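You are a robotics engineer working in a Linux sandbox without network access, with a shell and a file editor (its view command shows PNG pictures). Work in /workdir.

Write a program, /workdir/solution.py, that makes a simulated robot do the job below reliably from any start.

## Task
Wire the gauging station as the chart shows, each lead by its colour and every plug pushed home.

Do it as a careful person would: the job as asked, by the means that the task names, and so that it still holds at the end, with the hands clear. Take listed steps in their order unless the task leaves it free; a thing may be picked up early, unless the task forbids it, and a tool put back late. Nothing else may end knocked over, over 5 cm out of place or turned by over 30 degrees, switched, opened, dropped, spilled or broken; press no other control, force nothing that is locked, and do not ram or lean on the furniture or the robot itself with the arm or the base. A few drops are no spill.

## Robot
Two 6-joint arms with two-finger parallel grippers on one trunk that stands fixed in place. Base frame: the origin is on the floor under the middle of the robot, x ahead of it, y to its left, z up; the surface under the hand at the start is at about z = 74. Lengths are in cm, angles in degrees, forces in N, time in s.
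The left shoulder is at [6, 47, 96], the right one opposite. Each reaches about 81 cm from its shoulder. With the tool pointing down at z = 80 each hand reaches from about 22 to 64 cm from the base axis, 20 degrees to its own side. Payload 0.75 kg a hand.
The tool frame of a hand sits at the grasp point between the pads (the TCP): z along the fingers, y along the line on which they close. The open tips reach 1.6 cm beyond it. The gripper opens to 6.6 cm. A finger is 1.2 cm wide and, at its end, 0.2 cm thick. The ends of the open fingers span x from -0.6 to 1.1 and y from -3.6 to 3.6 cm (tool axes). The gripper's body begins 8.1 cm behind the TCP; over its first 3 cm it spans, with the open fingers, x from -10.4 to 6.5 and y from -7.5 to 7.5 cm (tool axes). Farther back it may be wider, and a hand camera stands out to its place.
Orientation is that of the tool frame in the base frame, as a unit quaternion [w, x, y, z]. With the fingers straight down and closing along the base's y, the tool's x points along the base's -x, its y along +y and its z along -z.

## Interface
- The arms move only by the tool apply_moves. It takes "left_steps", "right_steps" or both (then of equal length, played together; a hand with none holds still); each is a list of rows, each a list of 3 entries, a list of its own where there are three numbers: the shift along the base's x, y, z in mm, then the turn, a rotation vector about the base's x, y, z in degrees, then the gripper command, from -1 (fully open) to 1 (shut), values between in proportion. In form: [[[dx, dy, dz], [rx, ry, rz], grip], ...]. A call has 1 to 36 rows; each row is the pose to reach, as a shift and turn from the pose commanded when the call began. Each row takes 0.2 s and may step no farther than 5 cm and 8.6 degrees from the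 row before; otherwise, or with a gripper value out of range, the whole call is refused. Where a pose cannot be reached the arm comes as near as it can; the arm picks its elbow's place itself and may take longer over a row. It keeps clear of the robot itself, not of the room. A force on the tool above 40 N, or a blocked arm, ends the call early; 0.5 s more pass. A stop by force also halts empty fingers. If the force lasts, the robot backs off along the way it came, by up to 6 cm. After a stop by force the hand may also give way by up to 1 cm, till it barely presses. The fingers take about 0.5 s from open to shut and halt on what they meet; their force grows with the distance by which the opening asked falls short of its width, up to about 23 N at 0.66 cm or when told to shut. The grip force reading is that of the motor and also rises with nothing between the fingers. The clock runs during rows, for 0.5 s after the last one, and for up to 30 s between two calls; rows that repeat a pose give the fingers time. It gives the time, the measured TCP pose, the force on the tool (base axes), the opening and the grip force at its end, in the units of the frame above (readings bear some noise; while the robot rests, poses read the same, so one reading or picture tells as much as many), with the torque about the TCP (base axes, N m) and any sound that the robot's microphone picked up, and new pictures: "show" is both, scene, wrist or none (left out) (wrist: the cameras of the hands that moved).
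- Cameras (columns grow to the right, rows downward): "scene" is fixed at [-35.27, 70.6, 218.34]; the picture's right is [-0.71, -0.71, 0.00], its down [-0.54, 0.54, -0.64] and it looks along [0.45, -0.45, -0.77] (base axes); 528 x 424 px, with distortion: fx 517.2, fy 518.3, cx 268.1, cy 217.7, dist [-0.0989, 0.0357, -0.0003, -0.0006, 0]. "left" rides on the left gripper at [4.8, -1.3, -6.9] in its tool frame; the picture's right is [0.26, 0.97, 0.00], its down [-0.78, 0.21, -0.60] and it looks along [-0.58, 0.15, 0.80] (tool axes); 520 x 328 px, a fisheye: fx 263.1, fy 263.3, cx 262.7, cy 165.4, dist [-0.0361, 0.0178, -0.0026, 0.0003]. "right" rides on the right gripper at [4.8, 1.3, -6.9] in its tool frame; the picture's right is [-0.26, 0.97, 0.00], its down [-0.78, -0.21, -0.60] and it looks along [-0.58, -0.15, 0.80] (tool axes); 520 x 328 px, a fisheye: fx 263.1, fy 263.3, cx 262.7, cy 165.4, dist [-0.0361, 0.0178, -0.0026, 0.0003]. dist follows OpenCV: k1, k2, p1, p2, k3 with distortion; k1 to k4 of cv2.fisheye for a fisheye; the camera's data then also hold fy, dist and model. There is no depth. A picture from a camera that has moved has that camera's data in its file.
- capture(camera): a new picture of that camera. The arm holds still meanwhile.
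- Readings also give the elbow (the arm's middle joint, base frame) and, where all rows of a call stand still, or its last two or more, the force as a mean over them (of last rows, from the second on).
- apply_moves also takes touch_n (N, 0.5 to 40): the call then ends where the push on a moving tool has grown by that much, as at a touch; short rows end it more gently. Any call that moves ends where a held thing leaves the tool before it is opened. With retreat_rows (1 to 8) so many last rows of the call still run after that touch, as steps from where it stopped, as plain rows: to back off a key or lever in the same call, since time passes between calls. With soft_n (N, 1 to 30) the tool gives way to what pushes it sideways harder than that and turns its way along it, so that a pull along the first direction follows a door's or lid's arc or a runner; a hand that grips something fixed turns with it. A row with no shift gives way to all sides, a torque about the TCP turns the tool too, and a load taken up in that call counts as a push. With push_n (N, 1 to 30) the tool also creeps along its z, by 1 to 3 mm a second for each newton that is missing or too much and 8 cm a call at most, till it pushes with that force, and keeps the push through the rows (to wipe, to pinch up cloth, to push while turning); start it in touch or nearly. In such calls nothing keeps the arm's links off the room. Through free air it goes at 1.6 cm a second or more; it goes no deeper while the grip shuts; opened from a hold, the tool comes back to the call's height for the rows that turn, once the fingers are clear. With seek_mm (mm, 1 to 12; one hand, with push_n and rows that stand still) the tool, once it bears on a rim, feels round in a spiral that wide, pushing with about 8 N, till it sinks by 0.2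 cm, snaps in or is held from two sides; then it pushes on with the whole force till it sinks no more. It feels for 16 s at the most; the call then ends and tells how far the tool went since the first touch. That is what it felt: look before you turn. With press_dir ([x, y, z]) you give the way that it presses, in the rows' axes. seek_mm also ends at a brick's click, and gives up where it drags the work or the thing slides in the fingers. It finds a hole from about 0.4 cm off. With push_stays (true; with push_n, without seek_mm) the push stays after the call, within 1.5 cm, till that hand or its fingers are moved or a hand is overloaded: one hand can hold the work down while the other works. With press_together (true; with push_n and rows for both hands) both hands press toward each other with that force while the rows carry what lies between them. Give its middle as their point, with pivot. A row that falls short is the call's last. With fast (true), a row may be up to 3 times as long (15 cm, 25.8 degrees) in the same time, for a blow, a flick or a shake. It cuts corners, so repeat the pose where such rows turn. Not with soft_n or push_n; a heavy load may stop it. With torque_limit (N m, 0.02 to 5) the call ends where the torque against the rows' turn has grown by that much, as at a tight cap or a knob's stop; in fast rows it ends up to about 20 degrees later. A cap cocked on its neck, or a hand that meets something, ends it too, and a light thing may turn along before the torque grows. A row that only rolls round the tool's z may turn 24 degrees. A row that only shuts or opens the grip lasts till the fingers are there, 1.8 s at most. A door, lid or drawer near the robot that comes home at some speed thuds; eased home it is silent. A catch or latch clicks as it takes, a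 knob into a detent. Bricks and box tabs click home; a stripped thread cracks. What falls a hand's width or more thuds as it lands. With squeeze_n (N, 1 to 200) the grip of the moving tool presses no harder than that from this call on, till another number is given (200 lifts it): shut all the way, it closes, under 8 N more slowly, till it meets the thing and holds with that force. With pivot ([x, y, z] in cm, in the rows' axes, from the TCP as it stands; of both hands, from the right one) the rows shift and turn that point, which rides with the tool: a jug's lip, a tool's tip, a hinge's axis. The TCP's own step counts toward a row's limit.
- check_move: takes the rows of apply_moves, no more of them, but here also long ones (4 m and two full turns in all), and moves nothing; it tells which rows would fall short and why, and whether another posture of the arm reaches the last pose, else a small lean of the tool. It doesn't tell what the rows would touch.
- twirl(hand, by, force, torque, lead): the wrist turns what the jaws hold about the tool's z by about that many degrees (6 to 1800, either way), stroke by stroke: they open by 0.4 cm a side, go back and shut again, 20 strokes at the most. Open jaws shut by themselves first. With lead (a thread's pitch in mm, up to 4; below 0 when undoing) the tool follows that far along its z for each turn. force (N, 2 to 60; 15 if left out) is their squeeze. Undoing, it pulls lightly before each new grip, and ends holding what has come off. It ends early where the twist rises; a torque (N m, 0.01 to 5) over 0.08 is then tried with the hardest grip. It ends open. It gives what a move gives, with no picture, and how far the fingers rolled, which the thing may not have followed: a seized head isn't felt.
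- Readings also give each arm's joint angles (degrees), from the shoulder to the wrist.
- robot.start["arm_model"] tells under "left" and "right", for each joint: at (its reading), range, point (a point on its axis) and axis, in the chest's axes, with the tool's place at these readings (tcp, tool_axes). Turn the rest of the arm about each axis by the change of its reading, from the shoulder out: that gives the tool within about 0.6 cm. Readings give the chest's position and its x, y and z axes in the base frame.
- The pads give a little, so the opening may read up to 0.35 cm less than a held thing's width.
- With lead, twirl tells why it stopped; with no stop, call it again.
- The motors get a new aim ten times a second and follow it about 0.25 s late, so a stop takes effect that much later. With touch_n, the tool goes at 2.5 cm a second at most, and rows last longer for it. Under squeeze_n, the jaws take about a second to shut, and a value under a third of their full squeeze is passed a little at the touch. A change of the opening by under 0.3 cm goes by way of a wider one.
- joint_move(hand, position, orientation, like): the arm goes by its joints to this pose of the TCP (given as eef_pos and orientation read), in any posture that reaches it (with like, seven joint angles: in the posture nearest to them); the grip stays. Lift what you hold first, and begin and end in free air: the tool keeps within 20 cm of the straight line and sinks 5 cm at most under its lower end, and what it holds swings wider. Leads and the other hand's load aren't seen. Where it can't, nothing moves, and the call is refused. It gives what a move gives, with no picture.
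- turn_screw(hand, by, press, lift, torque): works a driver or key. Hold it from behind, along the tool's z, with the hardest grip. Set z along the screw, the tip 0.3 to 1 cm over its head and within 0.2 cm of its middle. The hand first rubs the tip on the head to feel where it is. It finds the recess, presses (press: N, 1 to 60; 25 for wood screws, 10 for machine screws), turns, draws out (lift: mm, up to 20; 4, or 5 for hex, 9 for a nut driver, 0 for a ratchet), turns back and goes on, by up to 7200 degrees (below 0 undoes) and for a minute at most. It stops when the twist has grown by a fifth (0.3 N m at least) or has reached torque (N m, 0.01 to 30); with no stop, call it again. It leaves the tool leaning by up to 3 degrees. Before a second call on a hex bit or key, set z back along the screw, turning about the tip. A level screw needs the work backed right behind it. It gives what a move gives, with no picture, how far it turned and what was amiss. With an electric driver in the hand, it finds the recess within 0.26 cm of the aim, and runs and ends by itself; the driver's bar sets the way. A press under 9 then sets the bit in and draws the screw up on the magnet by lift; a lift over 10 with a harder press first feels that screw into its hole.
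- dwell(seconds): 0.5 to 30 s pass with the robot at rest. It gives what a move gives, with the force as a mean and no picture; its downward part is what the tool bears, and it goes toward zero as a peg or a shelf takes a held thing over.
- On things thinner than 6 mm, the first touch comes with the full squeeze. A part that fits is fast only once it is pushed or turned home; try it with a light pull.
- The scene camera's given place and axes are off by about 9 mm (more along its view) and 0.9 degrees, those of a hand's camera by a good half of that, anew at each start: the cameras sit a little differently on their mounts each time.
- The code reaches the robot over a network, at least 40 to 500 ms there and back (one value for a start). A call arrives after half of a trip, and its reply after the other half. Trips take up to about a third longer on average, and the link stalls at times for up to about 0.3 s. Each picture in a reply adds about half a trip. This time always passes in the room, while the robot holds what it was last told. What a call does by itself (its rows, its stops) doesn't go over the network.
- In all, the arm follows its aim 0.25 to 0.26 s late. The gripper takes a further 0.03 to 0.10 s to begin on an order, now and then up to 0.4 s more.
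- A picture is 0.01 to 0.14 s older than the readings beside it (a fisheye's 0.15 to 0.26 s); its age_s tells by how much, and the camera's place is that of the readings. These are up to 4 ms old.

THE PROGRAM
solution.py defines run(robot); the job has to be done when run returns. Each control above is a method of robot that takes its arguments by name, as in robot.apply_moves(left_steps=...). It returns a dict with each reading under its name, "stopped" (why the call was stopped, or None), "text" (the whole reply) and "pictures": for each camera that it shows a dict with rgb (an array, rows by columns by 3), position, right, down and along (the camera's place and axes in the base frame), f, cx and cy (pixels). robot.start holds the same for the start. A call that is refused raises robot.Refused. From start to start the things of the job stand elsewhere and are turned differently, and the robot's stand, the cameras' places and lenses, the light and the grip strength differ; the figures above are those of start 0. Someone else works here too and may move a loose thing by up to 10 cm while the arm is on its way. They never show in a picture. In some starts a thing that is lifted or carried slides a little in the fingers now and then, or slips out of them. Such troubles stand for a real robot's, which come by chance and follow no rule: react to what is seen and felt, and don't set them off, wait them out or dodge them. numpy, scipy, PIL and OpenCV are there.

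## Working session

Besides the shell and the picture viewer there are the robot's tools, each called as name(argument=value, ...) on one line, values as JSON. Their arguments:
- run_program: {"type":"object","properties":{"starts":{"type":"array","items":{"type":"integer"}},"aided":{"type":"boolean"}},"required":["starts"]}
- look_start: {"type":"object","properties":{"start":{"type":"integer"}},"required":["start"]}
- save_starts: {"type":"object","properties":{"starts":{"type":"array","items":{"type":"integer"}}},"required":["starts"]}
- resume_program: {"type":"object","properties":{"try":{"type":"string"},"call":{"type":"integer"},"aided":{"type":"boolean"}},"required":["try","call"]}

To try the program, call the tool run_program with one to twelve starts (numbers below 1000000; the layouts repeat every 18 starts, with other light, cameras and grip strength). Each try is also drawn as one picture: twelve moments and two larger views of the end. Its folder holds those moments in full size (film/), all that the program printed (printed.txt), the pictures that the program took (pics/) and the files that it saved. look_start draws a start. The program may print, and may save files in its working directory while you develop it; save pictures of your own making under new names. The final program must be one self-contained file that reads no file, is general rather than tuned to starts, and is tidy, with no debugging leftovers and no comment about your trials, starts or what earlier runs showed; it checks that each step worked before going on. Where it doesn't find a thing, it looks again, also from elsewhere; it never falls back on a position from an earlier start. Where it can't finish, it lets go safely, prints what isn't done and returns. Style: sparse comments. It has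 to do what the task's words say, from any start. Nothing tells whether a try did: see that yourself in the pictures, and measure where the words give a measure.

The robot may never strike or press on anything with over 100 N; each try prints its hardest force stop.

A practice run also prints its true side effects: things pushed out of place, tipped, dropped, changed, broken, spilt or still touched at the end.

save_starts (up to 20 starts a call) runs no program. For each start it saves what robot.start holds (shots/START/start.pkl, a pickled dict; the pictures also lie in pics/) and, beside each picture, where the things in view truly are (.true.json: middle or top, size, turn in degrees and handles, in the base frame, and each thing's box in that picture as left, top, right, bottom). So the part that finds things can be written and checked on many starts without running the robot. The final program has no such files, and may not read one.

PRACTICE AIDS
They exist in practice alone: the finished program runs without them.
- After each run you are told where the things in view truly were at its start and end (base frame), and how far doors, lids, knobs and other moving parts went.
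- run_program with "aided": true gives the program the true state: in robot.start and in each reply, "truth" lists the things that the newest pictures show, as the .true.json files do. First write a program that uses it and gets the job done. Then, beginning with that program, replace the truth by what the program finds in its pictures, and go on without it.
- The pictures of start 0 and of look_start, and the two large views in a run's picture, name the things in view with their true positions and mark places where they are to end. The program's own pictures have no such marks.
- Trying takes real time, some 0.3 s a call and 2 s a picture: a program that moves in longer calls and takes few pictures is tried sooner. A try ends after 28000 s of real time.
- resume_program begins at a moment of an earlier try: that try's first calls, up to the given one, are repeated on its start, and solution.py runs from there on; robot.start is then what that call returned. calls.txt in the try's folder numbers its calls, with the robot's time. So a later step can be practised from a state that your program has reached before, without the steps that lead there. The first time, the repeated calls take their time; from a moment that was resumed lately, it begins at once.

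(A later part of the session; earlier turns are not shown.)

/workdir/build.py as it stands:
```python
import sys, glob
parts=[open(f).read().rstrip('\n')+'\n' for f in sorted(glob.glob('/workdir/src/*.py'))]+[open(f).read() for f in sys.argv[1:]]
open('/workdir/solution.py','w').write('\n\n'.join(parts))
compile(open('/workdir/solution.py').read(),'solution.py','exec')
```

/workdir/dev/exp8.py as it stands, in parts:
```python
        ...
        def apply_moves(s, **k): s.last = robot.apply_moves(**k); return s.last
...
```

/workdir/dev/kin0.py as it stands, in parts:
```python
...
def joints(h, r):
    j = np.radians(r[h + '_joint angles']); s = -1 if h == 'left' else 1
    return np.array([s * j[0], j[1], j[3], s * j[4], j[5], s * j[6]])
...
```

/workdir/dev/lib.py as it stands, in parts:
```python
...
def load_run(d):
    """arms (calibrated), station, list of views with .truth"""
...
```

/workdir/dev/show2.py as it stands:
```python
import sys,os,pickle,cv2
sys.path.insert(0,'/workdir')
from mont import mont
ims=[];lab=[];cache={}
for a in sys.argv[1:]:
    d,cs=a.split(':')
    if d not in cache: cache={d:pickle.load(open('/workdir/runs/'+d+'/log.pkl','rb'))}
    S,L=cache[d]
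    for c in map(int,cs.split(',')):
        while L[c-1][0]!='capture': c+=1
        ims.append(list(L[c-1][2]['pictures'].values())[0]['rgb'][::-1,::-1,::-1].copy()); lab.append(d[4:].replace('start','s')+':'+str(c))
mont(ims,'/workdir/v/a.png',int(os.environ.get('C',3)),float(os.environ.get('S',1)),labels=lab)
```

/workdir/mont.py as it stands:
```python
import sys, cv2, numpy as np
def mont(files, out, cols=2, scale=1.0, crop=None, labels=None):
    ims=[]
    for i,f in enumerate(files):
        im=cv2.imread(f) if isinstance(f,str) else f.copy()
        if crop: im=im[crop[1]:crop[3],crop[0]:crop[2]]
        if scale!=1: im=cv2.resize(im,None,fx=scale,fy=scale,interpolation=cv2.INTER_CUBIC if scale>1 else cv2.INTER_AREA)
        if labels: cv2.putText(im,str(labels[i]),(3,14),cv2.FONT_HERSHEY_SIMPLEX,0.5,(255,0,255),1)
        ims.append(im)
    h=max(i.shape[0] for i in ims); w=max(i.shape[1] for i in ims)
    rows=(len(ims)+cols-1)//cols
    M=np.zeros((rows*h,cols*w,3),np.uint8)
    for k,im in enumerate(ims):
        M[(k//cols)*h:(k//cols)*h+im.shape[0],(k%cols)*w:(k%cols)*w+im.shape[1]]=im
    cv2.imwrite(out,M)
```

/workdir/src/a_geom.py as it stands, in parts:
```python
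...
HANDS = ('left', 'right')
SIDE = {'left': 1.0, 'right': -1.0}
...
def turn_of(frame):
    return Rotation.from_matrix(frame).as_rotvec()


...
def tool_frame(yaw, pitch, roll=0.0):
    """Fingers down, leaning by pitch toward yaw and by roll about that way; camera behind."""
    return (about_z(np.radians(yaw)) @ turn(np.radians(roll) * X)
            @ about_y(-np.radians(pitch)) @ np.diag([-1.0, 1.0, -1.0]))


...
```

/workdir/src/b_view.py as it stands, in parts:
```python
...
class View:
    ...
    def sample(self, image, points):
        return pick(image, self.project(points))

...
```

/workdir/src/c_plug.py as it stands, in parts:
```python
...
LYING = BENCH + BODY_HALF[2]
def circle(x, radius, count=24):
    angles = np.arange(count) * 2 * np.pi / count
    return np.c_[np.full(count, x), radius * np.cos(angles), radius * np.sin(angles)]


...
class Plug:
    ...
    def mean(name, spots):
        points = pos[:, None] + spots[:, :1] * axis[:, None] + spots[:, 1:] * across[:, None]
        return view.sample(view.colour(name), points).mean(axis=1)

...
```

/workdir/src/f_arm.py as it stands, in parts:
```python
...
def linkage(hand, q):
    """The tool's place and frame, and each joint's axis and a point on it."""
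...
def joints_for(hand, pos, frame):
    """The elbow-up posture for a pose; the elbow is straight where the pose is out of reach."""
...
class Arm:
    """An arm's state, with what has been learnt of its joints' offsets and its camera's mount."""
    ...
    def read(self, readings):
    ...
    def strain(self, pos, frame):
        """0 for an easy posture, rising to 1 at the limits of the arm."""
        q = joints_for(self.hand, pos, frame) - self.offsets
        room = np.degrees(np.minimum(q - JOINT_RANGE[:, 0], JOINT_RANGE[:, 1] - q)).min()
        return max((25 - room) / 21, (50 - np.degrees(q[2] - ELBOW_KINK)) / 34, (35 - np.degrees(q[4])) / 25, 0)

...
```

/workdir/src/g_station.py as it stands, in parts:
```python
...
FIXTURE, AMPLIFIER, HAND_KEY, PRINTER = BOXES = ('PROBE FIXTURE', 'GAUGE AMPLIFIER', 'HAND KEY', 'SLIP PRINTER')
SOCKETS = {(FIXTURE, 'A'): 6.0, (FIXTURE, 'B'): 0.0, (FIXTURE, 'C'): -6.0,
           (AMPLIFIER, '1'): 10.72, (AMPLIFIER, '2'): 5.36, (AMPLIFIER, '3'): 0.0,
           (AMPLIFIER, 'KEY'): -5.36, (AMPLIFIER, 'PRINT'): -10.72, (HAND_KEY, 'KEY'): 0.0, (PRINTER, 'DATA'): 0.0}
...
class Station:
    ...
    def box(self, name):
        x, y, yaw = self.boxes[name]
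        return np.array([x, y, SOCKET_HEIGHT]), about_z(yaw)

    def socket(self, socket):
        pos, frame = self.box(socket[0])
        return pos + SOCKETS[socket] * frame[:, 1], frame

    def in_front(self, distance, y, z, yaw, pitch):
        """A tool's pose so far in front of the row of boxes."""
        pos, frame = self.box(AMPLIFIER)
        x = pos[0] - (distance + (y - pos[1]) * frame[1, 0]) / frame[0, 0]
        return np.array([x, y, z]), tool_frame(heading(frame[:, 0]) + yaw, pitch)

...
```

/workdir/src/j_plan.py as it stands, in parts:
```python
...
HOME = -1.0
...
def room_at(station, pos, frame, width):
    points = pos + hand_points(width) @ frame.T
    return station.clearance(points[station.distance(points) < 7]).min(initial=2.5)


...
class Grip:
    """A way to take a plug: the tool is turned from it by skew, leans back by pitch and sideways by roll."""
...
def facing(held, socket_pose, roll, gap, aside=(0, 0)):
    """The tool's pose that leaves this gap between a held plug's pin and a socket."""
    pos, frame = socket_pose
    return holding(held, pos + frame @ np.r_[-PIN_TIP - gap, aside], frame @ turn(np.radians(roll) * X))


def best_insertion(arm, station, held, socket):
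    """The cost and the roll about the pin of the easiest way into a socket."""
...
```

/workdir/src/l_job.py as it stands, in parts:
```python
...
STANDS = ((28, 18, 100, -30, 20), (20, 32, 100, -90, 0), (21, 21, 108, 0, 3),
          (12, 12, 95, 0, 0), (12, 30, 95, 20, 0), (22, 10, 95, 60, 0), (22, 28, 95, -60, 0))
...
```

resume_program(try="013_start15", call=169)

```text
start 15: the program ran to its end; ended at 415 s after 22 calls; force stops 0; side effects: gs blue lead b is still touched; picture: runs/016_start15/film.png
truly, at the start (base frame, cm): red lead middle [40.0, -1.6, 74.3]; red plug middle [42.3, 20.6, 74.7], turned 65.0 degrees; red plug middle [37.0, -23.8, 74.7], turned -77.0 degrees; yellow lead middle [42.0, -5.7, 74.4]; yellow plug middle [35.4, 15.7, 74.8], turned 109.0 degrees; yellow plug middle [46.7, -27.7, 74.7], turned -40.0 degrees; blue lead middle [38.0, 10.2, 74.4]; blue plug middle [36.9, 26.6, 74.7], turned 6.0 degrees; blue plug middle [40.0, -6.2, 75.0], turned 6.0 degrees; green lead middle [34.8, -17.6, 74.3]; green plug middle [33.8, -1.1, 74.7], turned 112.0 degrees; green plug middle [35.8, -34.0, 74.7], turned -54.0 degrees; white lead middle [44.7, -12.5, 74.4]; white plug middle [48.4, 7.5, 74.7], turned 48.0 degrees; white plug middle [41.1, -32.5, 74.7], turned -124.0 degrees
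truly, at the end (base frame, cm): red lead middle [41.1, 13.4, 75.9]; red plug middle [50.1, 28.5, 78.0], turned -92.0 degrees; red plug middle [50.1, -1.6, 78.0], turned -90.0 degrees; yellow lead middle [46.8, 7.5, 76.0]; yellow plug middle [50.0, 22.4, 77.9], turned 136.0 degrees; yellow plug middle [50.1, -7.0, 78.0], turned -87.0 degrees; blue lead middle [38.9, 11.4, 75.3]; blue plug middle [37.4, 26.7, 74.7], turned 147.0 degrees; blue plug middle [47.9, 3.6, 78.0], turned 119.0 degrees; green lead middle [35.0, -17.5, 74.3]; green plug middle [33.5, -1.1, 74.7], turned 105.0 degrees; green plug middle [35.8, -33.9, 74.7], turned -97.0 degrees; white lead middle [41.2, -30.0, 75.9]; white plug middle [50.1, -17.8, 78.0], turned 92.0 degrees; white plug middle [50.1, -42.5, 78.0], turned 90.0 degrees; wiring chart middle [79.0, 3.7, 92.3], turned -81.0 degrees
 [-4.  0.  0.] [ 0.1   0.19 -1.43] lag [-0.2 -2.   1.1  0.3 -0.4 -0.4]
wait [-4.  0.  0.] [ 0.09  0.19 -1.39] lag [-0.2 -1.9  1.1  0.3 -0.4 -0.4]
 [-3.6  0.   0. ] [-0.22  0.24 -1.34] lag [ 0.1 -1.5  0.3 -0.1 -0.3  0. ]
 [-3.2  0.   0. ] [-0.17  0.18 -1.  ] lag [ 0.1 -1.1  0.2 -0.1 -0.1 -0. ]
 [-2.8  0.   0. ] [-0.1   0.14 -0.61] lag [ 0.  -0.6  0.  -0.1 -0.   0. ]
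 [-2.4  0.   0. ] [ 0.04  0.03 -0.13] lag [-0.  -0.2  0.1 -0.1 -0.  -0.2]
 [-2.  0.  0.] [ 0.09 -0.06  0.12] lag [-0.  -0.   0.2 -0.  -0.1 -0.2]
 [-1.6  0.   0. ] [ 0.07 -0.08  0.08] lag [ 0.  -0.1  0.3  0.  -0.1 -0.3]
 [-1.2  0.   0. ] [ 0.1  -0.01  0.03] lag [-0.1 -0.1  0.2 -0.  -0.  -0.1]
 [-1.6  0.   0. ] [ 0.38  0.11 -0.13] lag [-0.4 -0.5  0.8  0.3 -0.4 -0.5]
 [-2.  0.  0.] [ 0.29  0.02 -0.42] lag [-0.2 -1.   1.1  0.3 -0.5 -0.5]
 [-2.4  0.   0. ] [ 0.21  0.27 -0.99] lag [-0.3 -1.4  0.9  0.3 -0.5 -0.5]
 [-2.8  0.   0. ] [ 0.23  0.27 -1.26] lag [-0.3 -1.8  1.2  0.3 -0.5 -0.6]
 [-3.2  0.   0. ] [ 0.2   0.36 -1.51] lag [-0.4 -2.   1.   0.3 -0.4 -0.4]
 [-4.  0.  0.] [ 0.1   0.31 -1.49] lag [-0.3 -1.9  0.9  0.2 -0.3 -0.4]
3 rows [-2.5  0.   0. ] [ 0.04 -0.07 -0.17] lag [ 0.  -0.4  0.3 -0.1 -0.1 -0.1]
wait [-2.5  0.   0. ] [ 0.06 -0.08 -0.15] lag [ 0.  -0.4  0.4 -0.1 -0.1 -0.1]
 [-4.  0.  0.] [ 0.12  0.36 -1.4 ] lag [-0.3 -1.8  0.8  0.2 -0.3 -0.4]
12 rows [-2.5  0.   0. ] [-0.06 -0.02 -0.16] lag [ 0.1 -0.2  0.  -0.1 -0.   0. ]
 [-4.  0.  0.] [ 0.18  0.3  -1.25] lag [-0.3 -1.7  0.9  0.3 -0.4 -0.4]
1 row [-2.5  0.   0. ] [ 0.05  0.06 -0.09] lag [-0.  -0.1  0.1 -0.1 -0.1 -0.1]
on [-1.  0.  0.] [ 0.11 -0.08  0.09] lag [-0.  -0.1  0.4  0.1 -0.2 -0.2]
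```

```bash
cd /workdir && cat > dev/c3.py <<'E'
import sys,re,pickle,numpy as np
np.set_printoptions(precision=2,suppress=True,linewidth=200)
R=pickle.load(open('/tmp/front.pkl','rb')); A={}
for r in R:
    if r[5][0]>0: continue
    home=[np.array(re.search(r'\(\[(.*?)\]',q[9]).group(1).split(','),float) for q in R if q[0]==r[0] and q[8] and q[2:4]==r[2:4] and abs(q[6][1]-r[6][1])<2]
    if not home: continue
    ev=open(r[0]+'/events.txt').read().split('\n'); i=next(i for i,l in enumerate(ev) if l.split()[:2]==[str(r[1]),'front'])
    ring=np.array(re.search(r'\[(.*?)\]',next(l for l in ev[i::-1] if 'ring' in l)).group(1).split(),float)
    diff=r[6]-home[0]-r[5]+[1,0,0]
    A.setdefault((r[0][9:],r[4]),[]).append(np.r_[diff,ring,diff-ring])
for k,a in A.items(): a=np.array(a); print(k,len(a),'diff',a[:,:3].mean(0),a[:,:3].std(0),'ring',a[:,3:6].mean(0),a[:,3:6].std(0),'station-only',a[:,6:].mean(0),a[:,6:].std(0))
a=np.concatenate(list(A.values())); print(a.mean(0),a.std(0))
for w in (0,.25,.5,.75,1):
    sight=np.array([1,0,-.62]); d=a[:,:3]-w*a[:,3:4]*sight; print(w,d.mean(0),d.std(0))
E
python3 dev/c3.py
```

```text
('start0', 'left') 5 diff [0.08 0.02 0.11] [0.03 0.03 0.05] ring [0.06 0.03 0.09] [0.03 0.02 0.03] station-only [ 0.02 -0.01  0.02] [0.02 0.02 0.07]
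('start0', 'right') 5 diff [0.04 0.03 0.13] [0.05 0.1  0.06] ring [ 0.05  0.06 -0.05] [0.08 0.05 0.03] station-only [-0.01 -0.03  0.18] [0.04 0.14 0.05]
('start5', 'right') 8 diff [0.18 0.03 0.03] [0.08 0.05 0.06] ring [ 0.32  0.04 -0.15] [0.03 0.12 0.03] station-only [-0.14 -0.01  0.18] [0.06 0.12 0.05]
('start5', 'left') 3 diff [ 0.06 -0.04  0.05] [0.07 0.02 0.04] ring [0.02 0.01 0.06] [0.05 0.01 0.02] station-only [ 0.04 -0.05 -0.01] [0.02 0.02 0.05]
('start10', 'right') 5 diff [0.04 0.01 0.08] [0.04 0.04 0.04] ring [ 0.15  0.07 -0.02] [0.04 0.08 0.02] station-only [-0.11 -0.07  0.1 ] [0.04 0.11 0.03]
('start10', 'left') 7 diff [ 0.04 -0.1   0.08] [0.03 0.04 0.05] ring [ 0.    0.04 -0.06] [0.08 0.04 0.08] station-only [ 0.04 -0.14  0.14] [0.07 0.04 0.05]
('start13', 'left') 5 diff [-0.02 -0.09  0.16] [0.03 0.05 0.04] ring [-0.04  0.14 -0.16] [0.05 0.01 0.05] station-only [ 0.01 -0.23  0.32] [0.05 0.05 0.04]
('start13', 'right') 6 diff [-0.1  -0.01  0.15] [0.07 0.05 0.08] ring [ 0.03  0.02 -0.  ] [0.07 0.06 0.05] station-only [-0.13 -0.03  0.15] [0.07 0.1  0.08]
('start15', 'right') 8 diff [ 0.24 -0.01  0.07] [0.18 0.02 0.12] ring [ 0.4  -0.04 -0.21] [0.16 0.13 0.08] station-only [-0.16  0.03  0.28] [0.04 0.12 0.08]
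('start15', 'left') 5 diff [ 0.06 -0.01  0.14] [0.06 0.06 0.04] ring [ 0.06  0.1  -0.12] [0.07 0.03 0.04] station-only [-0.   -0.11  0.26] [0.06 0.08 0.02]
('start17', 'right') 6 diff [0.05 0.02 0.1 ] [0.04 0.08 0.04] ring [ 0.01  0.05 -0.14] [0.08 0.12 0.05] station-only [ 0.03 -0.03  0.23] [0.05 0.18 0.02]
('start17', 'left') 4 diff [-0.01 -0.03  0.1 ] [0.04 0.07 0.04] ring [-0.03  0.08 -0.04] [0.04 0.01 0.07] station-only [ 0.02 -0.11  0.15] [0.02 0.07 0.09]
[ 0.07 -0.01  0.1   0.11  0.05 -0.08 -0.04 -0.06  0.18] [0.12 0.07 0.07 0.17 0.09 0.1  0.09 0.13 0.11]
0 [ 0.07 -0.01  0.1 ] [0.12 0.07 0.07]
0.25 [ 0.04 -0.01  0.12] [0.09 0.07 0.07]
0.5 [ 0.01 -0.01  0.13] [0.07 0.07 0.07]
0.75 [-0.02 -0.01  0.15] [0.07 0.07 0.08]
1 [-0.04 -0.01  0.17] [0.09 0.07 0.09]
```

```bash
cd /workdir && cat > dev/c4.py <<'E'
import sys,re,pickle,numpy as np
for d in sys.argv[1:]:
    S,L=pickle.load(open(d+'/log.pkl','rb')); o=[];w=[]
    for k,(n,kw,r) in enumerate(L):
        if 'seek_mm' in kw and 'snap' in r['text']:
            h='left' if 'left_steps' in kw else 'right'; p=np.array(r[h+'_eef_pos'])
            T=[[t for t in x[2]['truth'] if 'plug' in t['name']] for x in L[k:k+2]]
            t=[min(t,key=lambda t:np.linalg.norm(t['centre']-p)) for t in T]
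            o.append('%.1f/%d>%.1f/%d'%(t[0]['centre'][0]%5,t[0]['tilt'],t[1]['centre'][0]%5,t[1]['tilt']))
    for l in open(d+'/events.txt'):
        m=re.match(r' *(\d+) +take ok .* w (\S+)',l)
        if m and float(m.group(2))>1.43:
            k=int(m.group(1)); h='left' if 'left_steps' in L[k-1][1] else 'right'; w.append((k,float(m.group(2)),L[k][2][h+'_width']))
    print(d[9:],' '.join(o)); print('   ',w)
E
python3 dev/c4.py runs/013_start{0,5,10,13,15,17}; sed -n '/^229/,/^262/p' runs/013_start13/events.txt | cut -c1-150; tail -22 runs/013_start7/events.txt | cut -c1-170
```

```text
start0 0.1/90>0.1/90 0.1/89>0.1/90 0.1/90>0.1/90 0.0/88>0.1/90 0.1/88>0.1/90 0.0/87>0.1/90 0.1/89>0.1/90 0.1/89>0.1/90 0.1/88>0.1/90
    [(27, 1.56, 1.48), (45, 1.44, 1.44), (84, 1.6, 1.64), (234, 1.44, 1.4)]
start5 0.1/90>0.1/91 0.1/91>0.1/90 0.0/87>0.1/89 0.0/88>0.1/89 0.1/89>0.1/90 0.0/87>0.1/90 0.1/89>0.1/90 0.1/89>0.1/90 0.1/90>0.1/90 0.0/87>0.1/88
    []
start10 0.1/89>0.1/90 0.1/90>0.1/90 0.1/89>0.1/90 0.1/91>0.1/91 0.1/90>0.1/90 0.1/89>0.1/90 0.1/89>0.1/90 0.1/89>0.1/90 0.1/90>0.1/90
    [(40, 1.47, 1.4), (71, 1.61, 1.4)]
start13 0.1/90>0.1/90 0.1/90>0.1/90 0.1/88>0.1/90 0.1/89>0.1/90 0.1/89>0.1/90 0.1/88>0.1/90 0.1/88>0.1/90 0.1/90>0.1/90 0.0/87>0.0/88 0.1/90>0.1/91
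    [(23, 1.5, 1.4), (40, 1.48, 1.4)]
start15 0.1/90>0.1/91 0.1/88>0.1/90 0.1/89>0.1/90 0.1/89>0.1/90 0.0/88>0.1/90 0.1/90>0.1/90 0.1/89>0.1/90 0.1/88>0.1/90 0.0/95>0.0/94 0.1/89>0.1/89
    [(44, 1.44, 1.44), (65, 1.44, 1.43), (99, 1.6, 1.41)]
start17 0.1/89>0.1/90 0.1/90>0.1/90 0.0/88>0.1/90 0.0/87>0.1/90 0.0/87>0.1/90 0.1/89>0.1/90 0.1/89>0.1/90 0.1/90>0.1/90 0.0/88>0.1/90 0.1/90>0.1/90
    []
229  overview 1 y2.4
229 STEP yellow B [53.91 15.83 74.45] 14 m2.4 left 28 -14 0 direct try 1
231  hover [-0.03  0.2   0.15] 1 0.99 2.82
235  overview 0 y2.3
238  overview 1 y2.4
238 STEP yellow B [53.89 15.86 74.43] 16 m2.4 left 36 -14 0 direct try 2
240  hover [0.   0.14 0.18] -1 1.00 2.45
244  overview 0 y2.3
247  overview 1 y2.4
247 STEP yellow B [53.89 15.88 74.44] 15 m2.4 left 40 -14 0 direct try 3
249  hover [-0.14  0.12  0.18] 0 0.99 2.39
253  overview 0 y2.5
256  overview 1 y2.4
259  overview 2 y2.7 y1.8
259 STEP yellow B [53.94 15.72 74.7 ] 22 m2.7 left 24 -14 -20 DETOUR try 4
261  hover [ 0.61 -0.03 -0.64] -16 0.61 2.30
265  overview 0 y2.2
268  overview 1 y2.4
268 STEP yellow B [53.92 15.84 74.43] 15 m2.4 left 28 -14 0 direct try 5
270  hover [-0.03  0.16  0.17] 0 1.00 2.83
274  overview 0 y2.3
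277  overview 1 y2.4
277 STEP yellow B [53.91 15.89 74.47] 14 m2.4 left 40 -14 0 direct try 6
279  hover [-0.04  0.05  0.14] 2 1.00 2.37
283  overview 0 y2.4
286  overview 1 y2.4
289  overview 2 y2.7 y1.7
292  overview 3 y2.8
295  overview 4 y2.1
298  overview 5 
301  overview 6 
301 UNFINISHED no loose plug is left that can be taken
  File "solution.py", line 1454, in g
    r = f(self, *a, **k)
  File "solution.py", line 1393, in step
    plug = hand.travel(grip.hover(plug), grip.opening) and self.closer_look(hand, plug)
           ~~~~~~~~~~~^^^^^^^^^^^^^^^^^^^^^^^^^^^^^^^^
  File "solution.py", line 1175, in travel
    return self.body.move({self.name: stops, other: [self.overhead(*self.body.arms[other].pose), parked]})
           ~~~~~~~~~~~~~~^^^^^^^^^^^^^^^^^^^^^^^^^^^^^^^^^^^^^^^^^^^^^^^^^^^^^^^^^^^^^^^^^^^^^^^^^^^^^^^^^
  File "solution.py", line 613, in move
    reply = self.call({hand: self.arms[hand].rows([route[min(k, len(route) - 1)] for k in part])
                       for hand, route in routes.items()})
  File "solution.py", line 604, in call
    reply = self.robot.apply_moves(**{hand + '_steps': steps for hand, steps in rows.items()}, **options)
  File "solution.py", line 1443, in call
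    r = getattr(s.r, name)(**kw); s.n += 1
           ~~~~~~~~~~~~^^
Refused: row 1 steps farther than a row can; nothing moved
```

```bash
cd /workdir && S=0.75 C=4 python3 dev/show2.py 013_start3:2,3,5,6,14,15,17,18,20,21,23,24
```

```text
(no output)
```

View /workdir/v/a.png

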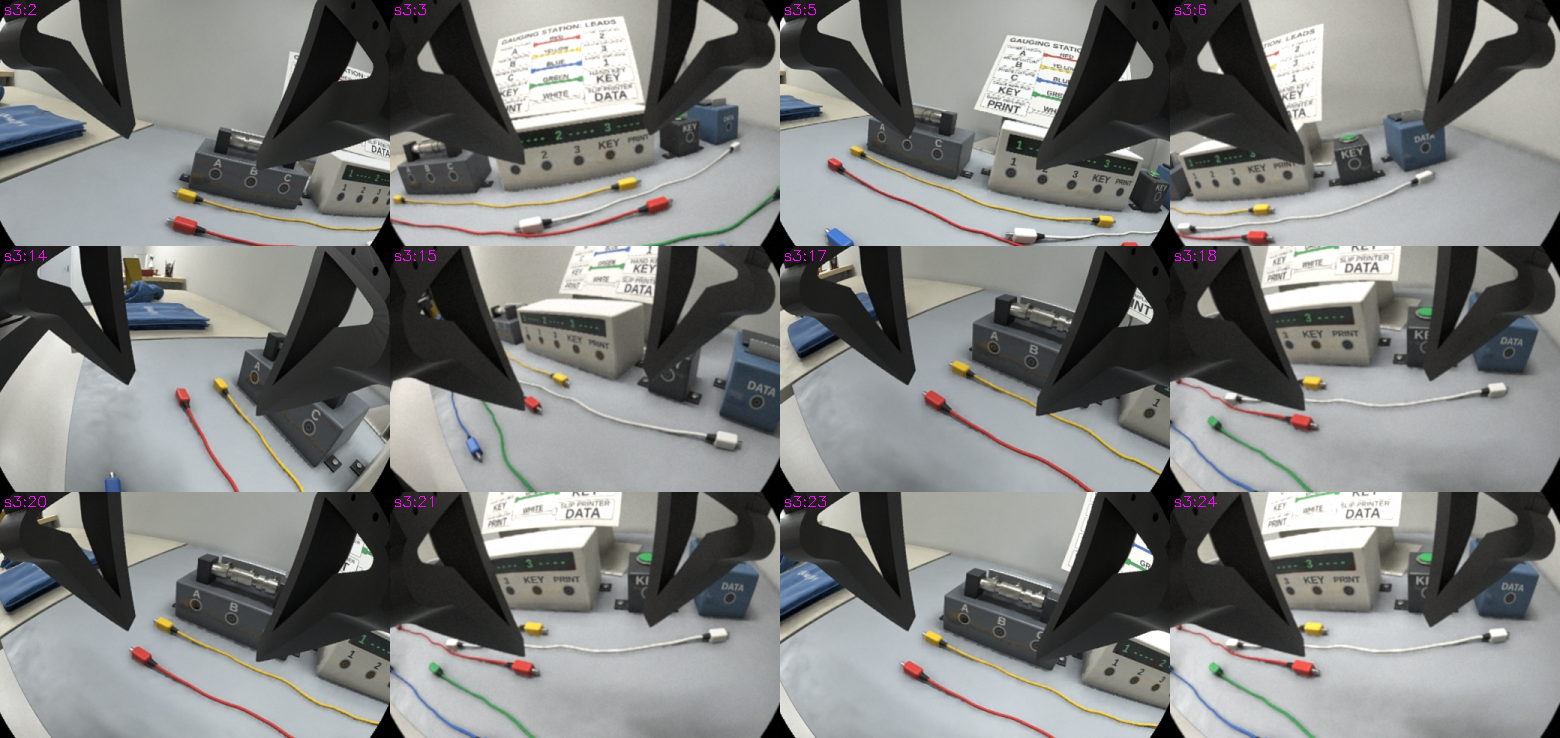

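```bash
cd /workdir && head -8 runs/013_start3/events.txt | cut -c1-200; grep -v "^ \+File\|^    " runs/013_start7/events.txt | tail -12 | cut -c1-200; cat > dev/c5.py <<'E'
import pickle,sys,re
for a in sys.argv[1:]:
    d,cs=a.split(':'); S,L=pickle.load(open('runs/'+d+'/log.pkl','rb'))
    for c in map(int,cs.split(',')):
        n,kw,r=L[c-1]; print(c,{k:len(v) if 'steps' in k else v for k,v in kw.items()},r['t'],r['stopped'])
        for h in('left','right'): print('  ',h,r[h+'_eef_pos'],r[h+'_joint angles'],r[h+'_wrist_force'])
        print('  ',[l[:300] for l in r['text'].split('\n') if not re.match(r'(left|right)_|t:|chest|(left|right) joints allow|truth|\w+ (plug|lead)',l)][:4])
E
python3 dev/c5.py 013_start3:10,13,16 013_start7:51,52,53
```

```text
 30 Traceback (most recent call last):
  File "solution.py", line 1484, in run
    wiring = read_wiring(body, station, front[:4])
  File "solution.py", line 999, in read_wiring
    raise Unfinished('the chart could not be read')
<run_path>.Unfinished: the chart could not be read

 36 STOP stopped in row 5 (left hand): the force on the tool passed its limit at 40 N (the readings are from after the 
 36  pushed ok [ 0.83  0.09 -0.4 ] ([50.1, 12.5, 78.0], 91)
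 41  overview 0 w2.5 r2.3 g2.2 y2.1 r2.8 g2.7 y2.6 b2.3 w2.1
 41 STEP yellow 3 [ 44.08 -26.17  74.56] -70 m2.6 right 24 7 0 direct try 0
 43  hover [-0.13  0.    0.14] -3 0.46 1.50
 45  hover NOT SEEN
 49  overview 0 g2.7 b2.6 b2.4 r2.4 w2.1 y1.7 g2.7 r2.4 g2.4 b2.4 w2.0
 52  overview 1 r2.8 g2.4 b2.3 b2.3 w1.5 g2.6 r2.3 y1.6 w2.0 w1.5
 52 STEP white DATA [ 41.83 -40.39  74.52] -77 m2.0 right 20 0 0 direct try 0
 53 Traceback (most recent call last):
Refused: row 1 steps farther than a row can; nothing moved

10 {'left_steps': 11, 'right_steps': 11} 18.7 None
   left [36.0, 13.21, 88.67] [65.0, 18.3, 0.0, 113.1, -62.3, 47.0, 108.5] [-2.6, 8.5, 1.3]
   right [36.02, -45.76, 89.55] [3.7, -18.1, 0.0, 157.3, -153.6, 4.5, 157.2] [8.0, 3.6, -3.7]
   []
13 {'left_steps': 12, 'right_steps': 12} 23.7 None
   left [40.17, 10.6, 87.79] [56.5, 39.7, 0.0, 69.0, -25.3, 81.6, 116.0] [-8.4, 13.3, 0.5]
   right [40.48, -35.94, 87.75] [7.8, 2.9, 0.0, 128.3, -147.8, -35.9, 110.4] [-8.6, -1.6, 0.5]
   []
16 {'left_steps': 21, 'right_steps': 21} 26.9 None
   left [40.28, 15.43, 87.72] [49.7, 25.8, 0.0, 91.2, -19.1, 61.1, 77.5] [9.0, -10.7, -3.1]
   right [40.4, -30.37, 88.04] [24.0, 5.2, 0.0, 122.2, -174.3, -36.2, 175.3] [-9.2, -3.8, -1.3]
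   ['right hand out of reach, approached as far as the arm can: row 6 (row 6: joint 4, 6 at its end (1 is at the shoulder); short by 1.3 cm and 7.0 degrees)']Traceback (most recent call last):
  File "/workdir/dev/c5.py", line 5, in <module>
    n,kw,r=L[c-1]; print(c,{k:len(v) if 'steps' in k else v for k,v in kw.items()},r['t'],r['stopped'])
                                                                                   ~^^^^^
KeyError: 't'
```

```bash
cd /workdir && python3 dev/c5.py 013_start7:42,44,46,47,50,53; S=1 C=3 python3 dev/show2.py 013_start7:41,43,45
```

```text
42 {'right_steps': 23, 'left_steps': 23} 72.9 None
   left [35.18, 10.12, 95.82] [55.0, 15.5, 0.0, 90.3, -8.9, 61.9, 42.2] [8.3, -12.5, 0.0]
   right [24.15, -36.43, 100.01] [25.5, -39.7, 0.0, 137.1, -174.5, -65.9, 175.0] [0.1, 0.3, 1.0]
   ['right hand out of reach, approached as far as the arm can: row 2 (row 2: joint 4, 6 at its end (1 is at the shoulder); short by 1.4 cm and 6.0 degrees)', 'stops so far: 1, the hardest at 40 N']
44 {'right_steps': 24, 'left_steps': 24} 74.1 None
   left [34.7, 12.73, 96.82] [53.2, 10.0, 0.0, 96.3, -8.1, 60.1, 39.4] [8.6, -11.0, 1.4]
   right [23.89, -36.62, 99.81] [25.3, -39.5, 0.0, 137.1, -174.6, -66.9, 175.2] [-0.6, -1.1, -0.5]
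   ['right hand out of reach, approached as far as the arm can: row 2 (row 2: joint 4, 6 at its end (1 is at the shoulder); short by 1.3 cm and 6.0 degrees)', 'stops so far: 1, the hardest at 40 N']
46 {'right_steps': 4} 75.7 None
   left [34.63, 12.77, 96.77] [53.2, 10.0, 0.0, 96.5, -8.1, 60.0, 39.3] [8.9, -9.7, 1.0]
   right [22.86, -37.25, 102.09] [24.7, -41.8, 0.0, 133.7, -174.6, -73.7, 175.1] [1.8, 0.7, -6.2]
   ['stops so far: 1, the hardest at 40 N']
47 {'left_steps': 8, 'right_steps': 8} 76.7 None
   left [32.45, 11.3, 97.61] [57.1, 8.8, 0.0, 96.5, -9.4, 60.6, 42.0] [3.9, -6.7, -3.2]
   right [22.83, -37.16, 102.1] [24.9, -41.9, 0.0, 133.7, -174.6, -73.7, 175.1] [3.7, -0.4, -1.2]
   ['right hand out of reach, approached as far as the arm can: row 1 (row 1: joint 4, 6 at its end (1 is at the shoulder); short by 2.6 cm and 1.0 degrees)', 'stops so far: 1, the hardest at 40 N']
50 {'left_steps': 15, 'right_steps': 15} 81.2 None
   left [31.38, 17.0, 101.54] [47.7, 7.2, 0.0, 89.6, 4.1, 83.8, -42.0] [-4.4, 5.7, -4.7]
   right [31.5, -47.08, 100.75] [-4.2, -18.3, 0.0, 119.3, -174.8, -79.7, 85.7] [-7.9, 1.0, -5.4]
   ['stops so far: 1, the hardest at 40 N']
53 {'right_steps': 18, 'left_steps': 18} 83.5 None
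   left [31.06, 24.7, 100.84] [40.0, -4.4, 0.0, 105.1, 2.9, 78.2, -35.5] [8.0, -7.8, 1.7]
   right [32.13, -46.5, 99.95] [-2.8, -16.6, 0.0, 119.3, -174.8, -78.3, 101.3] [1.5, -0.3, 4.7]
   ['right hand out of reach, approached as far as the arm can: row 4 (row 4: joint 4 at its end (1 is at the shoulder); short by 0.3 cm and 4.0 degrees)', 'stops so far: 1, the hardest at 40 N']
```

View /workdir/v/a.png

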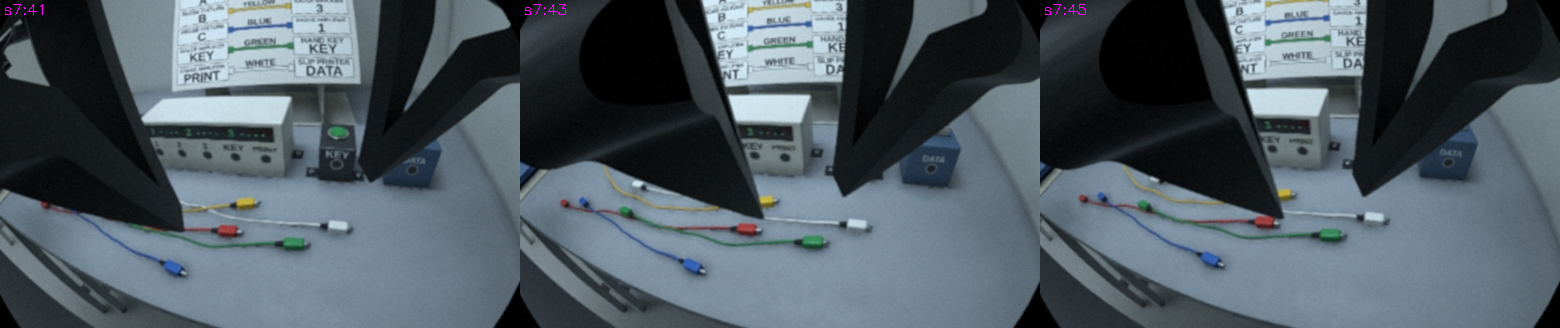

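```bash
cd /workdir && cat > dev/c6.py <<'E'
from lib import *
S,L=pickle.load(open('runs/013_start15/log.pkl','rb')); boxes,_=pickle.load(open('runs/013_start15/cal.pkl','rb'))
arms={h:Arm(h,S) for h in HANDS}
def st(dx): return Station({k:v+[dx,0,0] for k,v in boxes.items()})
def q(h,p): return '%s(%d %d %d %d)%.1f'%(h[0],*np.degrees(joints_for(h,*p))[[0,2,3,4]],arms[h].strain(*p))
print('survey',[[q(h,(np.array([x,y,89.]),tool_frame(0,45))) for h,y in zip(HANDS,ys)] for x,*ys in [(35, 24, -10), (35, 2, -34), (36, 36, -22), (36, 13, -46), (28, 20, -16), (28, 0, -38)]])
for dx in(-5,5):
    s=st(dx); print(dx,'cal',[[q(h,s.in_front(16,y,88,yaw,25)) for h,y in zip(HANDS,ys)] for yaw,*ys in((55,11,-36),(-55,26,-14))])
    print('  chart',[[q(h,s.in_front(d,y,106,-.9*(y+7),p)) for h,y in zip(HANDS,(l,r))] for d,l,r,p in ((20, 8, -22, 54), (16, 20, -10, 58), (26, 2, -32, 52), (16, 12, -26, 44))])
    print('  over',[[q(h,(lambda p:(np.append(max(p[0][0],22),p[0][1:]),p[1]))(s.in_front(d,-5+SIDE[h]*sp,z,SIDE[h]*yaw,pi))) for h in HANDS] for d,sp,z,yaw,pi in STANDS])
pl=Plug('red',np.array([35,0,LYING]),np.eye(3))
for dx in(-5,0,5):
  s=st(dx)
  for k in [(FIXTURE,'A'),(FIXTURE,'C'),(AMPLIFIER,'1'),(AMPLIFIER,'2'),(AMPLIFIER,'KEY'),(PRINTER,'DATA')]:
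    for h in HANDS:
        o=[]
        for pitch in (8,12,16,20,24,28,32,36,44):
            held=Grip(h,pitch,0).held(pl); c,r=best_insertion(arms[h],s,held,k); r=r if np.isfinite(c) else 0
            p=facing(held,s.socket(k),r,HOME); o.append('%.1f/%.1f%s'%(room_at(s,*p,2.4),max(arms[h].strain(*facing(held,s.socket(k),r,g)) for g in(-1.8,4)),'' if np.isfinite(c) else 'x'))
        if not all('x' in x for x in o): print(dx,k[1][:3],h[0],' '.join(o))
E
python3 dev/c6.py
```

```text
survey [['l(-57 135 73 38)0.0', 'r(68 107 -59 49)0.0'], ['l(-71 86 53 57)0.0', 'r(41 150 -86 27)0.3'], ['l(-34 151 91 23)0.4', 'r(57 130 -71 39)0.0'], ['l(-64 113 62 46)0.0', 'r(3 157 -156 6)1.1'], ['l(-73 134 64 48)0.0', 'r(75 125 -61 51)0.0'], ['l(-80 85 51 63)0.0', 'r(48 164 -76 33)0.6']]
-5 cal [['l(-65 86 21 78)0.0', 'r(12 148 32 32)0.1'], ['l(-35 140 -19 24)0.4', 'r(64 94 -22 75)0.0']]
  chart [['l(-82 104 57 63)0.0', 'r(78 130 -57 61)0.0'], ['l(-66 131 61 39)0.0', 'r(78 102 -61 69)0.0'], ['l(-91 85 52 78)0.0', 'r(94 144 -50 75)0.0'], ['l(-70 106 41 56)0.0', 'r(57 128 -35 51)0.0']]
  over [['l(-71 110 15 60)0.0', 'r(63 126 -12 60)0.0'], ['l(-44 115 0 77)0.0', 'r(26 125 0 78)0.0'], ['l(-59 86 2 92)0.0', 'r(49 102 -2 90)0.0'], ['l(-54 71 0 80)0.0', 'r(46 94 0 72)0.0'], ['l(-37 107 0 69)0.0', 'r(23 118 0 67)0.0'], ['l(-66 81 0 77)0.0', 'r(60 105 0 69)0.0'], ['l(-52 119 0 67)0.0', 'r(37 132 0 68)0.0']]
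5 cal [['l(-55 69 23 81)0.0', 'r(8 129 31 35)0.0'], ['l(-25 122 -24 30)0.2', 'r(53 78 -24 77)0.0']]
  chart [['l(-67 98 55 52)0.0', 'r(56 123 -54 42)0.0'], ['l(-46 122 53 23)0.5', 'r(64 95 -61 58)0.0'], ['l(-78 83 52 68)0.0', 'r(44 140 -28 37)0.0'], ['l(-55 96 35 48)0.0', 'r(39 117 -24 39)0.0']]
  over [['l(-61 104 12 59)0.0', 'r(52 121 -8 56)0.0'], ['l(-33 99 0 78)0.0', 'r(18 109 0 77)0.0'], ['l(-47 70 2 95)0.0', 'r(36 88 -1 91)0.0'], ['l(-46 41 0 93)0.6', 'r(38 72 0 80)0.0'], ['l(-29 86 0 75)0.0', 'r(17 97 0 71)0.0'], ['l(-56 65 0 83)0.0', 'r(48 90 0 73)0.0'], ['l(-40 104 0 69)0.0', 'r(26 117 0 67)0.0']]
-5 A l 0.3/0.0x 0.5/0.2 0.6/0.1 0.7/0.2 0.7/0.0 0.7/0.1 0.7/0.1 0.7/0.1 0.7/0.2
-5 C l 0.3/0.0x 0.5/0.0 0.6/0.0 0.7/0.0 0.7/0.1 0.7/0.0 0.7/0.0 0.7/0.0 0.7/0.1
-5 1 l -0.4/0.5x -0.1/0.4x 0.3/0.3x 0.7/0.1 0.7/0.1 0.7/0.2 0.7/0.1 0.7/0.1 0.7/0.1
-5 1 r -0.4/1.5x -0.1/1.5x 0.3/1.5x 0.7/0.4 0.7/0.5 0.7/0.4 0.7/0.4 0.7/0.4 0.7/0.4
-5 2 l -0.4/1.5x -0.1/1.3x 0.3/1.0x 0.7/0.4 0.7/0.3 0.7/0.3 0.7/0.3 0.7/0.3 0.7/0.3
-5 2 r -0.4/0.7x -0.1/0.6x 0.3/0.5x 0.7/0.2 0.7/0.2 0.7/0.1 0.7/0.1 0.7/0.1 0.7/0.1
-5 KEY r -0.4/0.0x -0.1/0.0x 0.3/0.0x 0.7/0.0 0.7/0.0 0.7/0.0 0.7/0.0 0.7/0.0 0.7/0.0
-5 DAT r -0.1/0.3x 0.1/0.5x 0.5/0.7 0.7/0.3 0.7/0.3 0.7/0.4 0.7/0.4 0.7/0.3 0.7/0.2
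0 A l 0.3/0.0x 0.5/0.0 0.6/0.2 0.7/0.2 0.7/0.0 0.7/0.1 0.7/0.1 0.7/0.2 0.7/0.1
0 C l 0.3/0.0x 0.5/0.0 0.6/0.0 0.7/0.0 0.7/0.1 0.7/0.1 0.7/0.0 0.7/0.0 0.7/0.0
0 1 l -0.4/1.3x -0.1/1.0x 0.3/0.8x 0.7/0.3 0.7/0.4 0.7/0.3 0.7/0.3 0.7/0.2 0.7/0.2
0 1 r -0.4/1.5x -0.1/1.5x 0.3/1.5x 0.7/0.6 0.7/0.7 0.7/0.6 0.7/0.6 0.7/0.6 0.7/0.6
0 2 l -0.4/1.5x -0.1/1.5x 0.3/1.5x 0.7/0.6 0.7/0.5 0.7/0.5 0.7/0.4 0.7/0.5 0.7/0.5
0 2 r -0.4/1.5x -0.1/1.5x 0.3/1.0x 0.7/0.4 0.7/0.4 0.7/0.3 0.7/0.3 0.7/0.4 0.7/0.4
0 KEY r -0.4/0.2x -0.1/0.1x 0.3/0.0x 0.7/0.0 0.7/0.0 0.7/0.0 0.7/0.0 0.7/0.0 0.7/0.0
0 DAT r -0.1/0.1x 0.1/0.3x 0.5/0.5 0.7/0.2 0.7/0.3 0.7/0.4 0.7/0.4 0.7/0.4 0.7/0.4
5 A l 0.3/0.0x 0.5/0.0 0.6/0.0 0.7/0.0 0.7/0.2 0.7/0.1 0.7/0.1 0.7/0.2 0.7/0.2
5 C l 0.3/0.4x 0.5/0.3 0.6/0.2 0.7/0.1 0.7/0.0 0.7/0.1 0.7/0.0 0.7/0.0 0.7/0.0
5 1 l -0.4/1.5x -0.1/1.5x 0.3/1.5x 0.7/0.6 0.7/0.5 0.7/0.5 0.7/0.5 0.7/0.4 0.7/0.4
5 1 r -0.4/1.5x -0.1/1.5x 0.3/1.5x 0.7/1.5x 0.7/1.5x 0.7/0.9 0.7/0.9 0.7/0.8 0.7/0.8
5 2 l -0.4/1.5x -0.1/1.5x 0.3/1.5x 0.7/0.9 0.7/0.8 0.7/0.7 0.7/0.7 0.7/0.8 0.7/0.7
5 2 r -0.4/1.5x -0.1/1.5x 0.3/1.5x 0.7/0.7 0.7/0.6 0.7/0.5 0.7/0.5 0.7/0.6 0.7/0.5
5 KEY r -0.4/0.7x -0.1/0.5x 0.3/0.4x 0.7/0.2 0.7/0.1 0.7/0.2 0.7/0.1 0.7/0.1 0.7/0.1
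5 DAT r -0.1/0.0x 0.1/0.1x 0.5/0.3 0.7/0.3 0.7/0.2 0.7/0.3 0.7/0.4 0.7/0.2 0.7/0.4
```

```bash
cd /workdir && cat > dev/exp10.py <<'E'
import pickle
np.set_printoptions(precision=2, suppress=True, linewidth=200)
def run(robot):
    S, L = pickle.load(open('/workdir/runs/013_start15/log.pkl', 'rb'))
    h = 'right'; arm = Arm(h, S); arm.read(robot.start)
    q0 = arm.joints.copy(); cmd = [q0]; out = []
    def go(q, tag):
        a, b = linkage(h, cmd[0])[:2], linkage(h, q)[:2]
        rows = [[(10 * (b[0] - a[0]) * s).tolist(), (np.degrees(turn_of(b[1] @ a[1].T)) * s).tolist(), 1.0] for s in [.5] + [1] * 6]
        r = robot.apply_moves(right_steps=rows); arm.read(r); cmd[0] = arm.joints if r['stopped'] else q
        if r['stopped'] or 'heard' in r['text']: print(tag, r['stopped'], re.findall(r'^heard: (.*)', r['text'], re.M))
        else: out.append((q, arm.joints, r['right_mean force'], r['right_torque']))
    go(q0, 'zero')
    for j, d in enumerate((2, 1.2, 1.0, 4, 3, 4)):
        for s in (1, -1): go(q0 + s * np.radians(d) * np.eye(6)[j], f'j{j}{s:+d}')
        go(q0, 'back')
    pickle.dump(out, open('out.pkl', 'wb'))
E
python3 build.py dev/exp10.py
```

```text
(no output)
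```

resume_program(try="013_start15", call=72)

```text
start 15: the program ran to its end; ended at 201 s after 19 calls; force stops 2, the hardest at 40 N; side effects: gs yellow lead b is still touched; picture: runs/017_start15/film.png
truly, at the start (base frame, cm): red lead middle [40.0, -1.6, 74.3]; red plug middle [42.3, 20.6, 74.7], turned 65.0 degrees; red plug middle [37.0, -23.8, 74.7], turned -77.0 degrees; yellow lead middle [42.0, -5.7, 74.4]; yellow plug middle [35.4, 15.7, 74.8], turned 109.0 degrees; yellow plug middle [46.7, -27.7, 74.7], turned -40.0 degrees; blue lead middle [38.0, 10.2, 74.4]; blue plug middle [36.9, 26.6, 74.7], turned 6.0 degrees; blue plug middle [40.0, -6.2, 75.0], turned 6.0 degrees; green lead middle [34.8, -17.6, 74.3]; green plug middle [33.8, -1.1, 74.7], turned 112.0 degrees; green plug middle [35.8, -34.0, 74.7], turned -54.0 degrees; white lead middle [44.7, -12.5, 74.4]; white plug middle [48.4, 7.5, 74.7], turned 48.0 degrees; white plug middle [41.1, -32.5, 74.7], turned -124.0 degrees
truly, at the end (base frame, cm): red lead middle [40.0, -1.6, 74.3]; red plug middle [42.3, 20.6, 74.7], turned -12.0 degrees; red plug middle [37.0, -23.8, 74.7], turned 76.0 degrees; yellow lead middle [41.3, 7.1, 75.8]; yellow plug middle [50.1, 22.5, 78.0], turned -92.0 degrees; yellow plug middle [50.0, -7.0, 78.0], turned -102.0 degrees; blue lead middle [38.0, 10.2, 74.4]; blue plug middle [36.9, 26.6, 74.7], turned 8.0 degrees; blue plug middle [40.1, -6.1, 74.9], turned 7.0 degrees; green lead middle [34.8, -17.6, 74.3]; green plug middle [33.8, -1.1, 74.7], turned 111.0 degrees; green plug middle [35.8, -34.0, 74.7], turned -54.0 degrees; white lead middle [40.4, -28.1, 75.2]; white plug middle [35.8, -8.5, 74.7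], turned 93.0 degrees; white plug middle [50.1, -42.5, 78.0], turned 90.0 degrees; wiring chart middle [79.0, 3.7, 92.3], turned -81.0 degrees
j4+1 None ['pop']
j4-1 None ['snap']
```

```bash
cd /workdir && cat > dev/c7.py <<'E'
from lib import *
out=pickle.load(open('runs/017_start15/out.pkl','rb')); A=[]
for q,j,F,T in out:
    pos,frame,axes,pts=linkage('right',j)
    tau=np.cross(axes,pos-pts)@np.array(F)/100+axes@np.array(T)
    A.append(np.r_[np.degrees(q-j),tau]); print(np.degrees(q-j).round(1),tau.round(2),np.array(F).round(1),T)
A=np.array(A); X1=np.c_[A[:,:6],np.ones(len(A))]
M=np.linalg.lstsq(X1,A[:,6:],rcond=None)[0]; print('d tau_i / d lag_j (Nm/rad)'); print((M[:6].T*57.3).round(0)); print((A[:,6:]-X1@M).std(0))
E
python3 dev/c7.py
```

```text
[ 0.  0. -0. -0. -0.  0.] [ 0.22 -2.56 -2.73 -0.06 -1.07  0.06] [4.3 4.7 3. ] [-0.17, 0.25, -0.1]
[ 1.9  0.1 -0.3  0.3  0.3 -0.1] [-2.11 -1.28 -1.65 -0.5  -0.69  0.11] [5.5 0.5 1. ] [0.03, 0.07, -0.1]
[-2.   0.2 -0.4  0.   0.3  0.1] [ 2.29  0.61  2.34  0.55  1.32 -0.14] [-9.4 -3.7  1.2] [0.1, -0.19, 0.16]
[ 0.   0.2 -0.3 -0.   0.2  0.3] [-0.6   1.98  4.02  0.3   2.29  0.07] [-9.  -9.7 -0. ] [0.29, -0.03, 0.02]
[-0.   1.3 -0.3  0.1  0.3  0. ] [ 0.13 -5.12 -1.88 -0.11  0.27  0.08] [-3.4 -2.6  9.8] [-0.02, 0.01, -0.09]
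[-0.  -1.  -0.4  0.1  0.3 -0.2] [ 0.18  2.5  -1.04  0.01 -1.43 -0.04] [ 8.1  7.9 -6.8] [-0.23, 0.24, -0.01]
[ 0.   0.2 -0.5  0.   0.5  0. ] [ 0.15 -0.75 -0.43 -0.08 -0.11 -0.02] [-0.2  0.2  1.2] [-0.03, -0.1, 0.0]
[0.  0.4 0.2 0.1 0.8 0.1] [ 0.27 -2.54 -4.1  -0.26 -2.37 -0.01] [8.1 8.  0.8] [0.1, -0.14, 0.03]
[ 0.   0.2 -1.4 -0.1  0.3 -0. ] [-0.49  4.37  7.2   0.39  3.96 -0.04] [-15.  -15.1  -1.7] [0.13, -0.07, 0.08]
[-0.   0.2 -0.4  0.3  0.4 -0.4] [ 0.05 -1.72 -2.55  0.02 -1.21  0.14] [5.3 5.3 1.3] [-0.11, 0.27, -0.16]
[ 0.8  0.3 -0.4  0.9  0.6  0.2] [-0.9  -1.51 -1.42 -0.57 -0.72 -0.14] [2.6 0.1 1.5] [0.07, -0.39, 0.12]
[-0.8  0.2 -0.8 -0.7  0.4 -0.7] [1.19 0.54 0.79 0.73 0.58 0.26] [-2.8  0.8  0.1] [-0.12, 0.45, -0.29]
[-0.1  0.3 -0.6  0.4  0.5 -0. ] [-0.12  1.22  2.07 -0.03  1.03 -0.11] [-4.5 -4.8 -0.6] [0.11, -0.24, 0.13]
[ 0.   0.3 -0.7  0.   0.7  0.1] [-0.32  1.93  2.95  0.15  1.52 -0.02] [-5.8 -6.2 -1.2] [0.14, -0.07, 0.06]
[-0.2  0.1 -0.4  0.5  0.4  0.3] [-0.38  1.76  2.89  0.22  1.51 -0.04] [-5.8 -6.5 -0.8] [0.25, 0.04, 0.14]
[ 0.1  0.2 -0.4  0.   0.3 -1. ] [ 0.05 -1.2  -0.09  0.02  0.33  0.1 ] [-2.1 -1.5  2.7] [-0.02, -0.06, -0.12]
[ 0.   0.2 -0.4  0.   0.3  0.5] [-0.06  0.84  1.62  0.02  1.   -0.08] [-3.4 -3.4  0.1] [-0.1, 0.03, 0.05]
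d tau_i / d lag_j (Nm/rad)
[[ -64.    0.   27.  -15.   14.  -20.]
 [ -21. -195. -270.  -28.   58.  142.]
 [ -47.  -26. -399.   -7. -112.  190.]
 [ -15.   -4.  -20.  -22.  -10.    4.]
 [ -23.   40. -209.   -6. -114.   91.]
 [   3.    3.    4.  -12.   -4.   -8.]]
[0.2  0.84 1.37 0.11 0.71 0.05]
```

```bash
cd /workdir && cat > dev/c8.py <<'E'
from lib import *
ims=[];lab=[]
for d,c in(('013_start17',157),('013_start5',226),('013_start10',277),('013_start15',216)):
    arms,st,V=load_run('runs/'+d); vs=[v for v in V if v.call<=c and v.tool[0][2]>97]
    vs=[v for v in vs if v.call>=c-7][:2]
    o=st.box(AMPLIFIER)[0]; xs=o[0]+3-np.arange(0,33,.1); ys=38-np.arange(0,90,.1)
    P=np.stack(np.broadcast_arrays(xs[:,None],ys,75.5),-1); im=np.zeros(P.shape); best=np.zeros(P.shape[:2])
    for v in vs:
        w=(v.sample(v.free,P)>.99)/np.linalg.norm(P-v.pos,axis=2); m=w>best; im[m]=v.sample(v.rgb,P)[m]; best=np.maximum(best,w)
    im=im[...,::-1].astype(np.uint8).copy()
    for k in range(5,30,5): im[30+10*k,::6]=(255,0,255)
    for a,b in(('A','2'),('B','3'),('C','1'),('KEY','KEY'),('PRINT','DATA')):
        s=[k for k in SOCKETS if k[1] in(a,b)]; y=[st.socket(k)[0][1] for k in s]; t=np.linspace(0,np.pi,40)
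        for yy,dd in zip(np.mean(y)+np.ptp(y)/2*np.cos(t),4+11*np.sin(t)): cv2.circle(im,(int((38-yy)*10),int(30+dd*10)),1,(0,0,0))
    ims.append(im); lab.append(d)
mont(ims,'v/a.png',2,0.85,labels=lab)
E
python3 dev/c8.py
```

```text
(no output)
```

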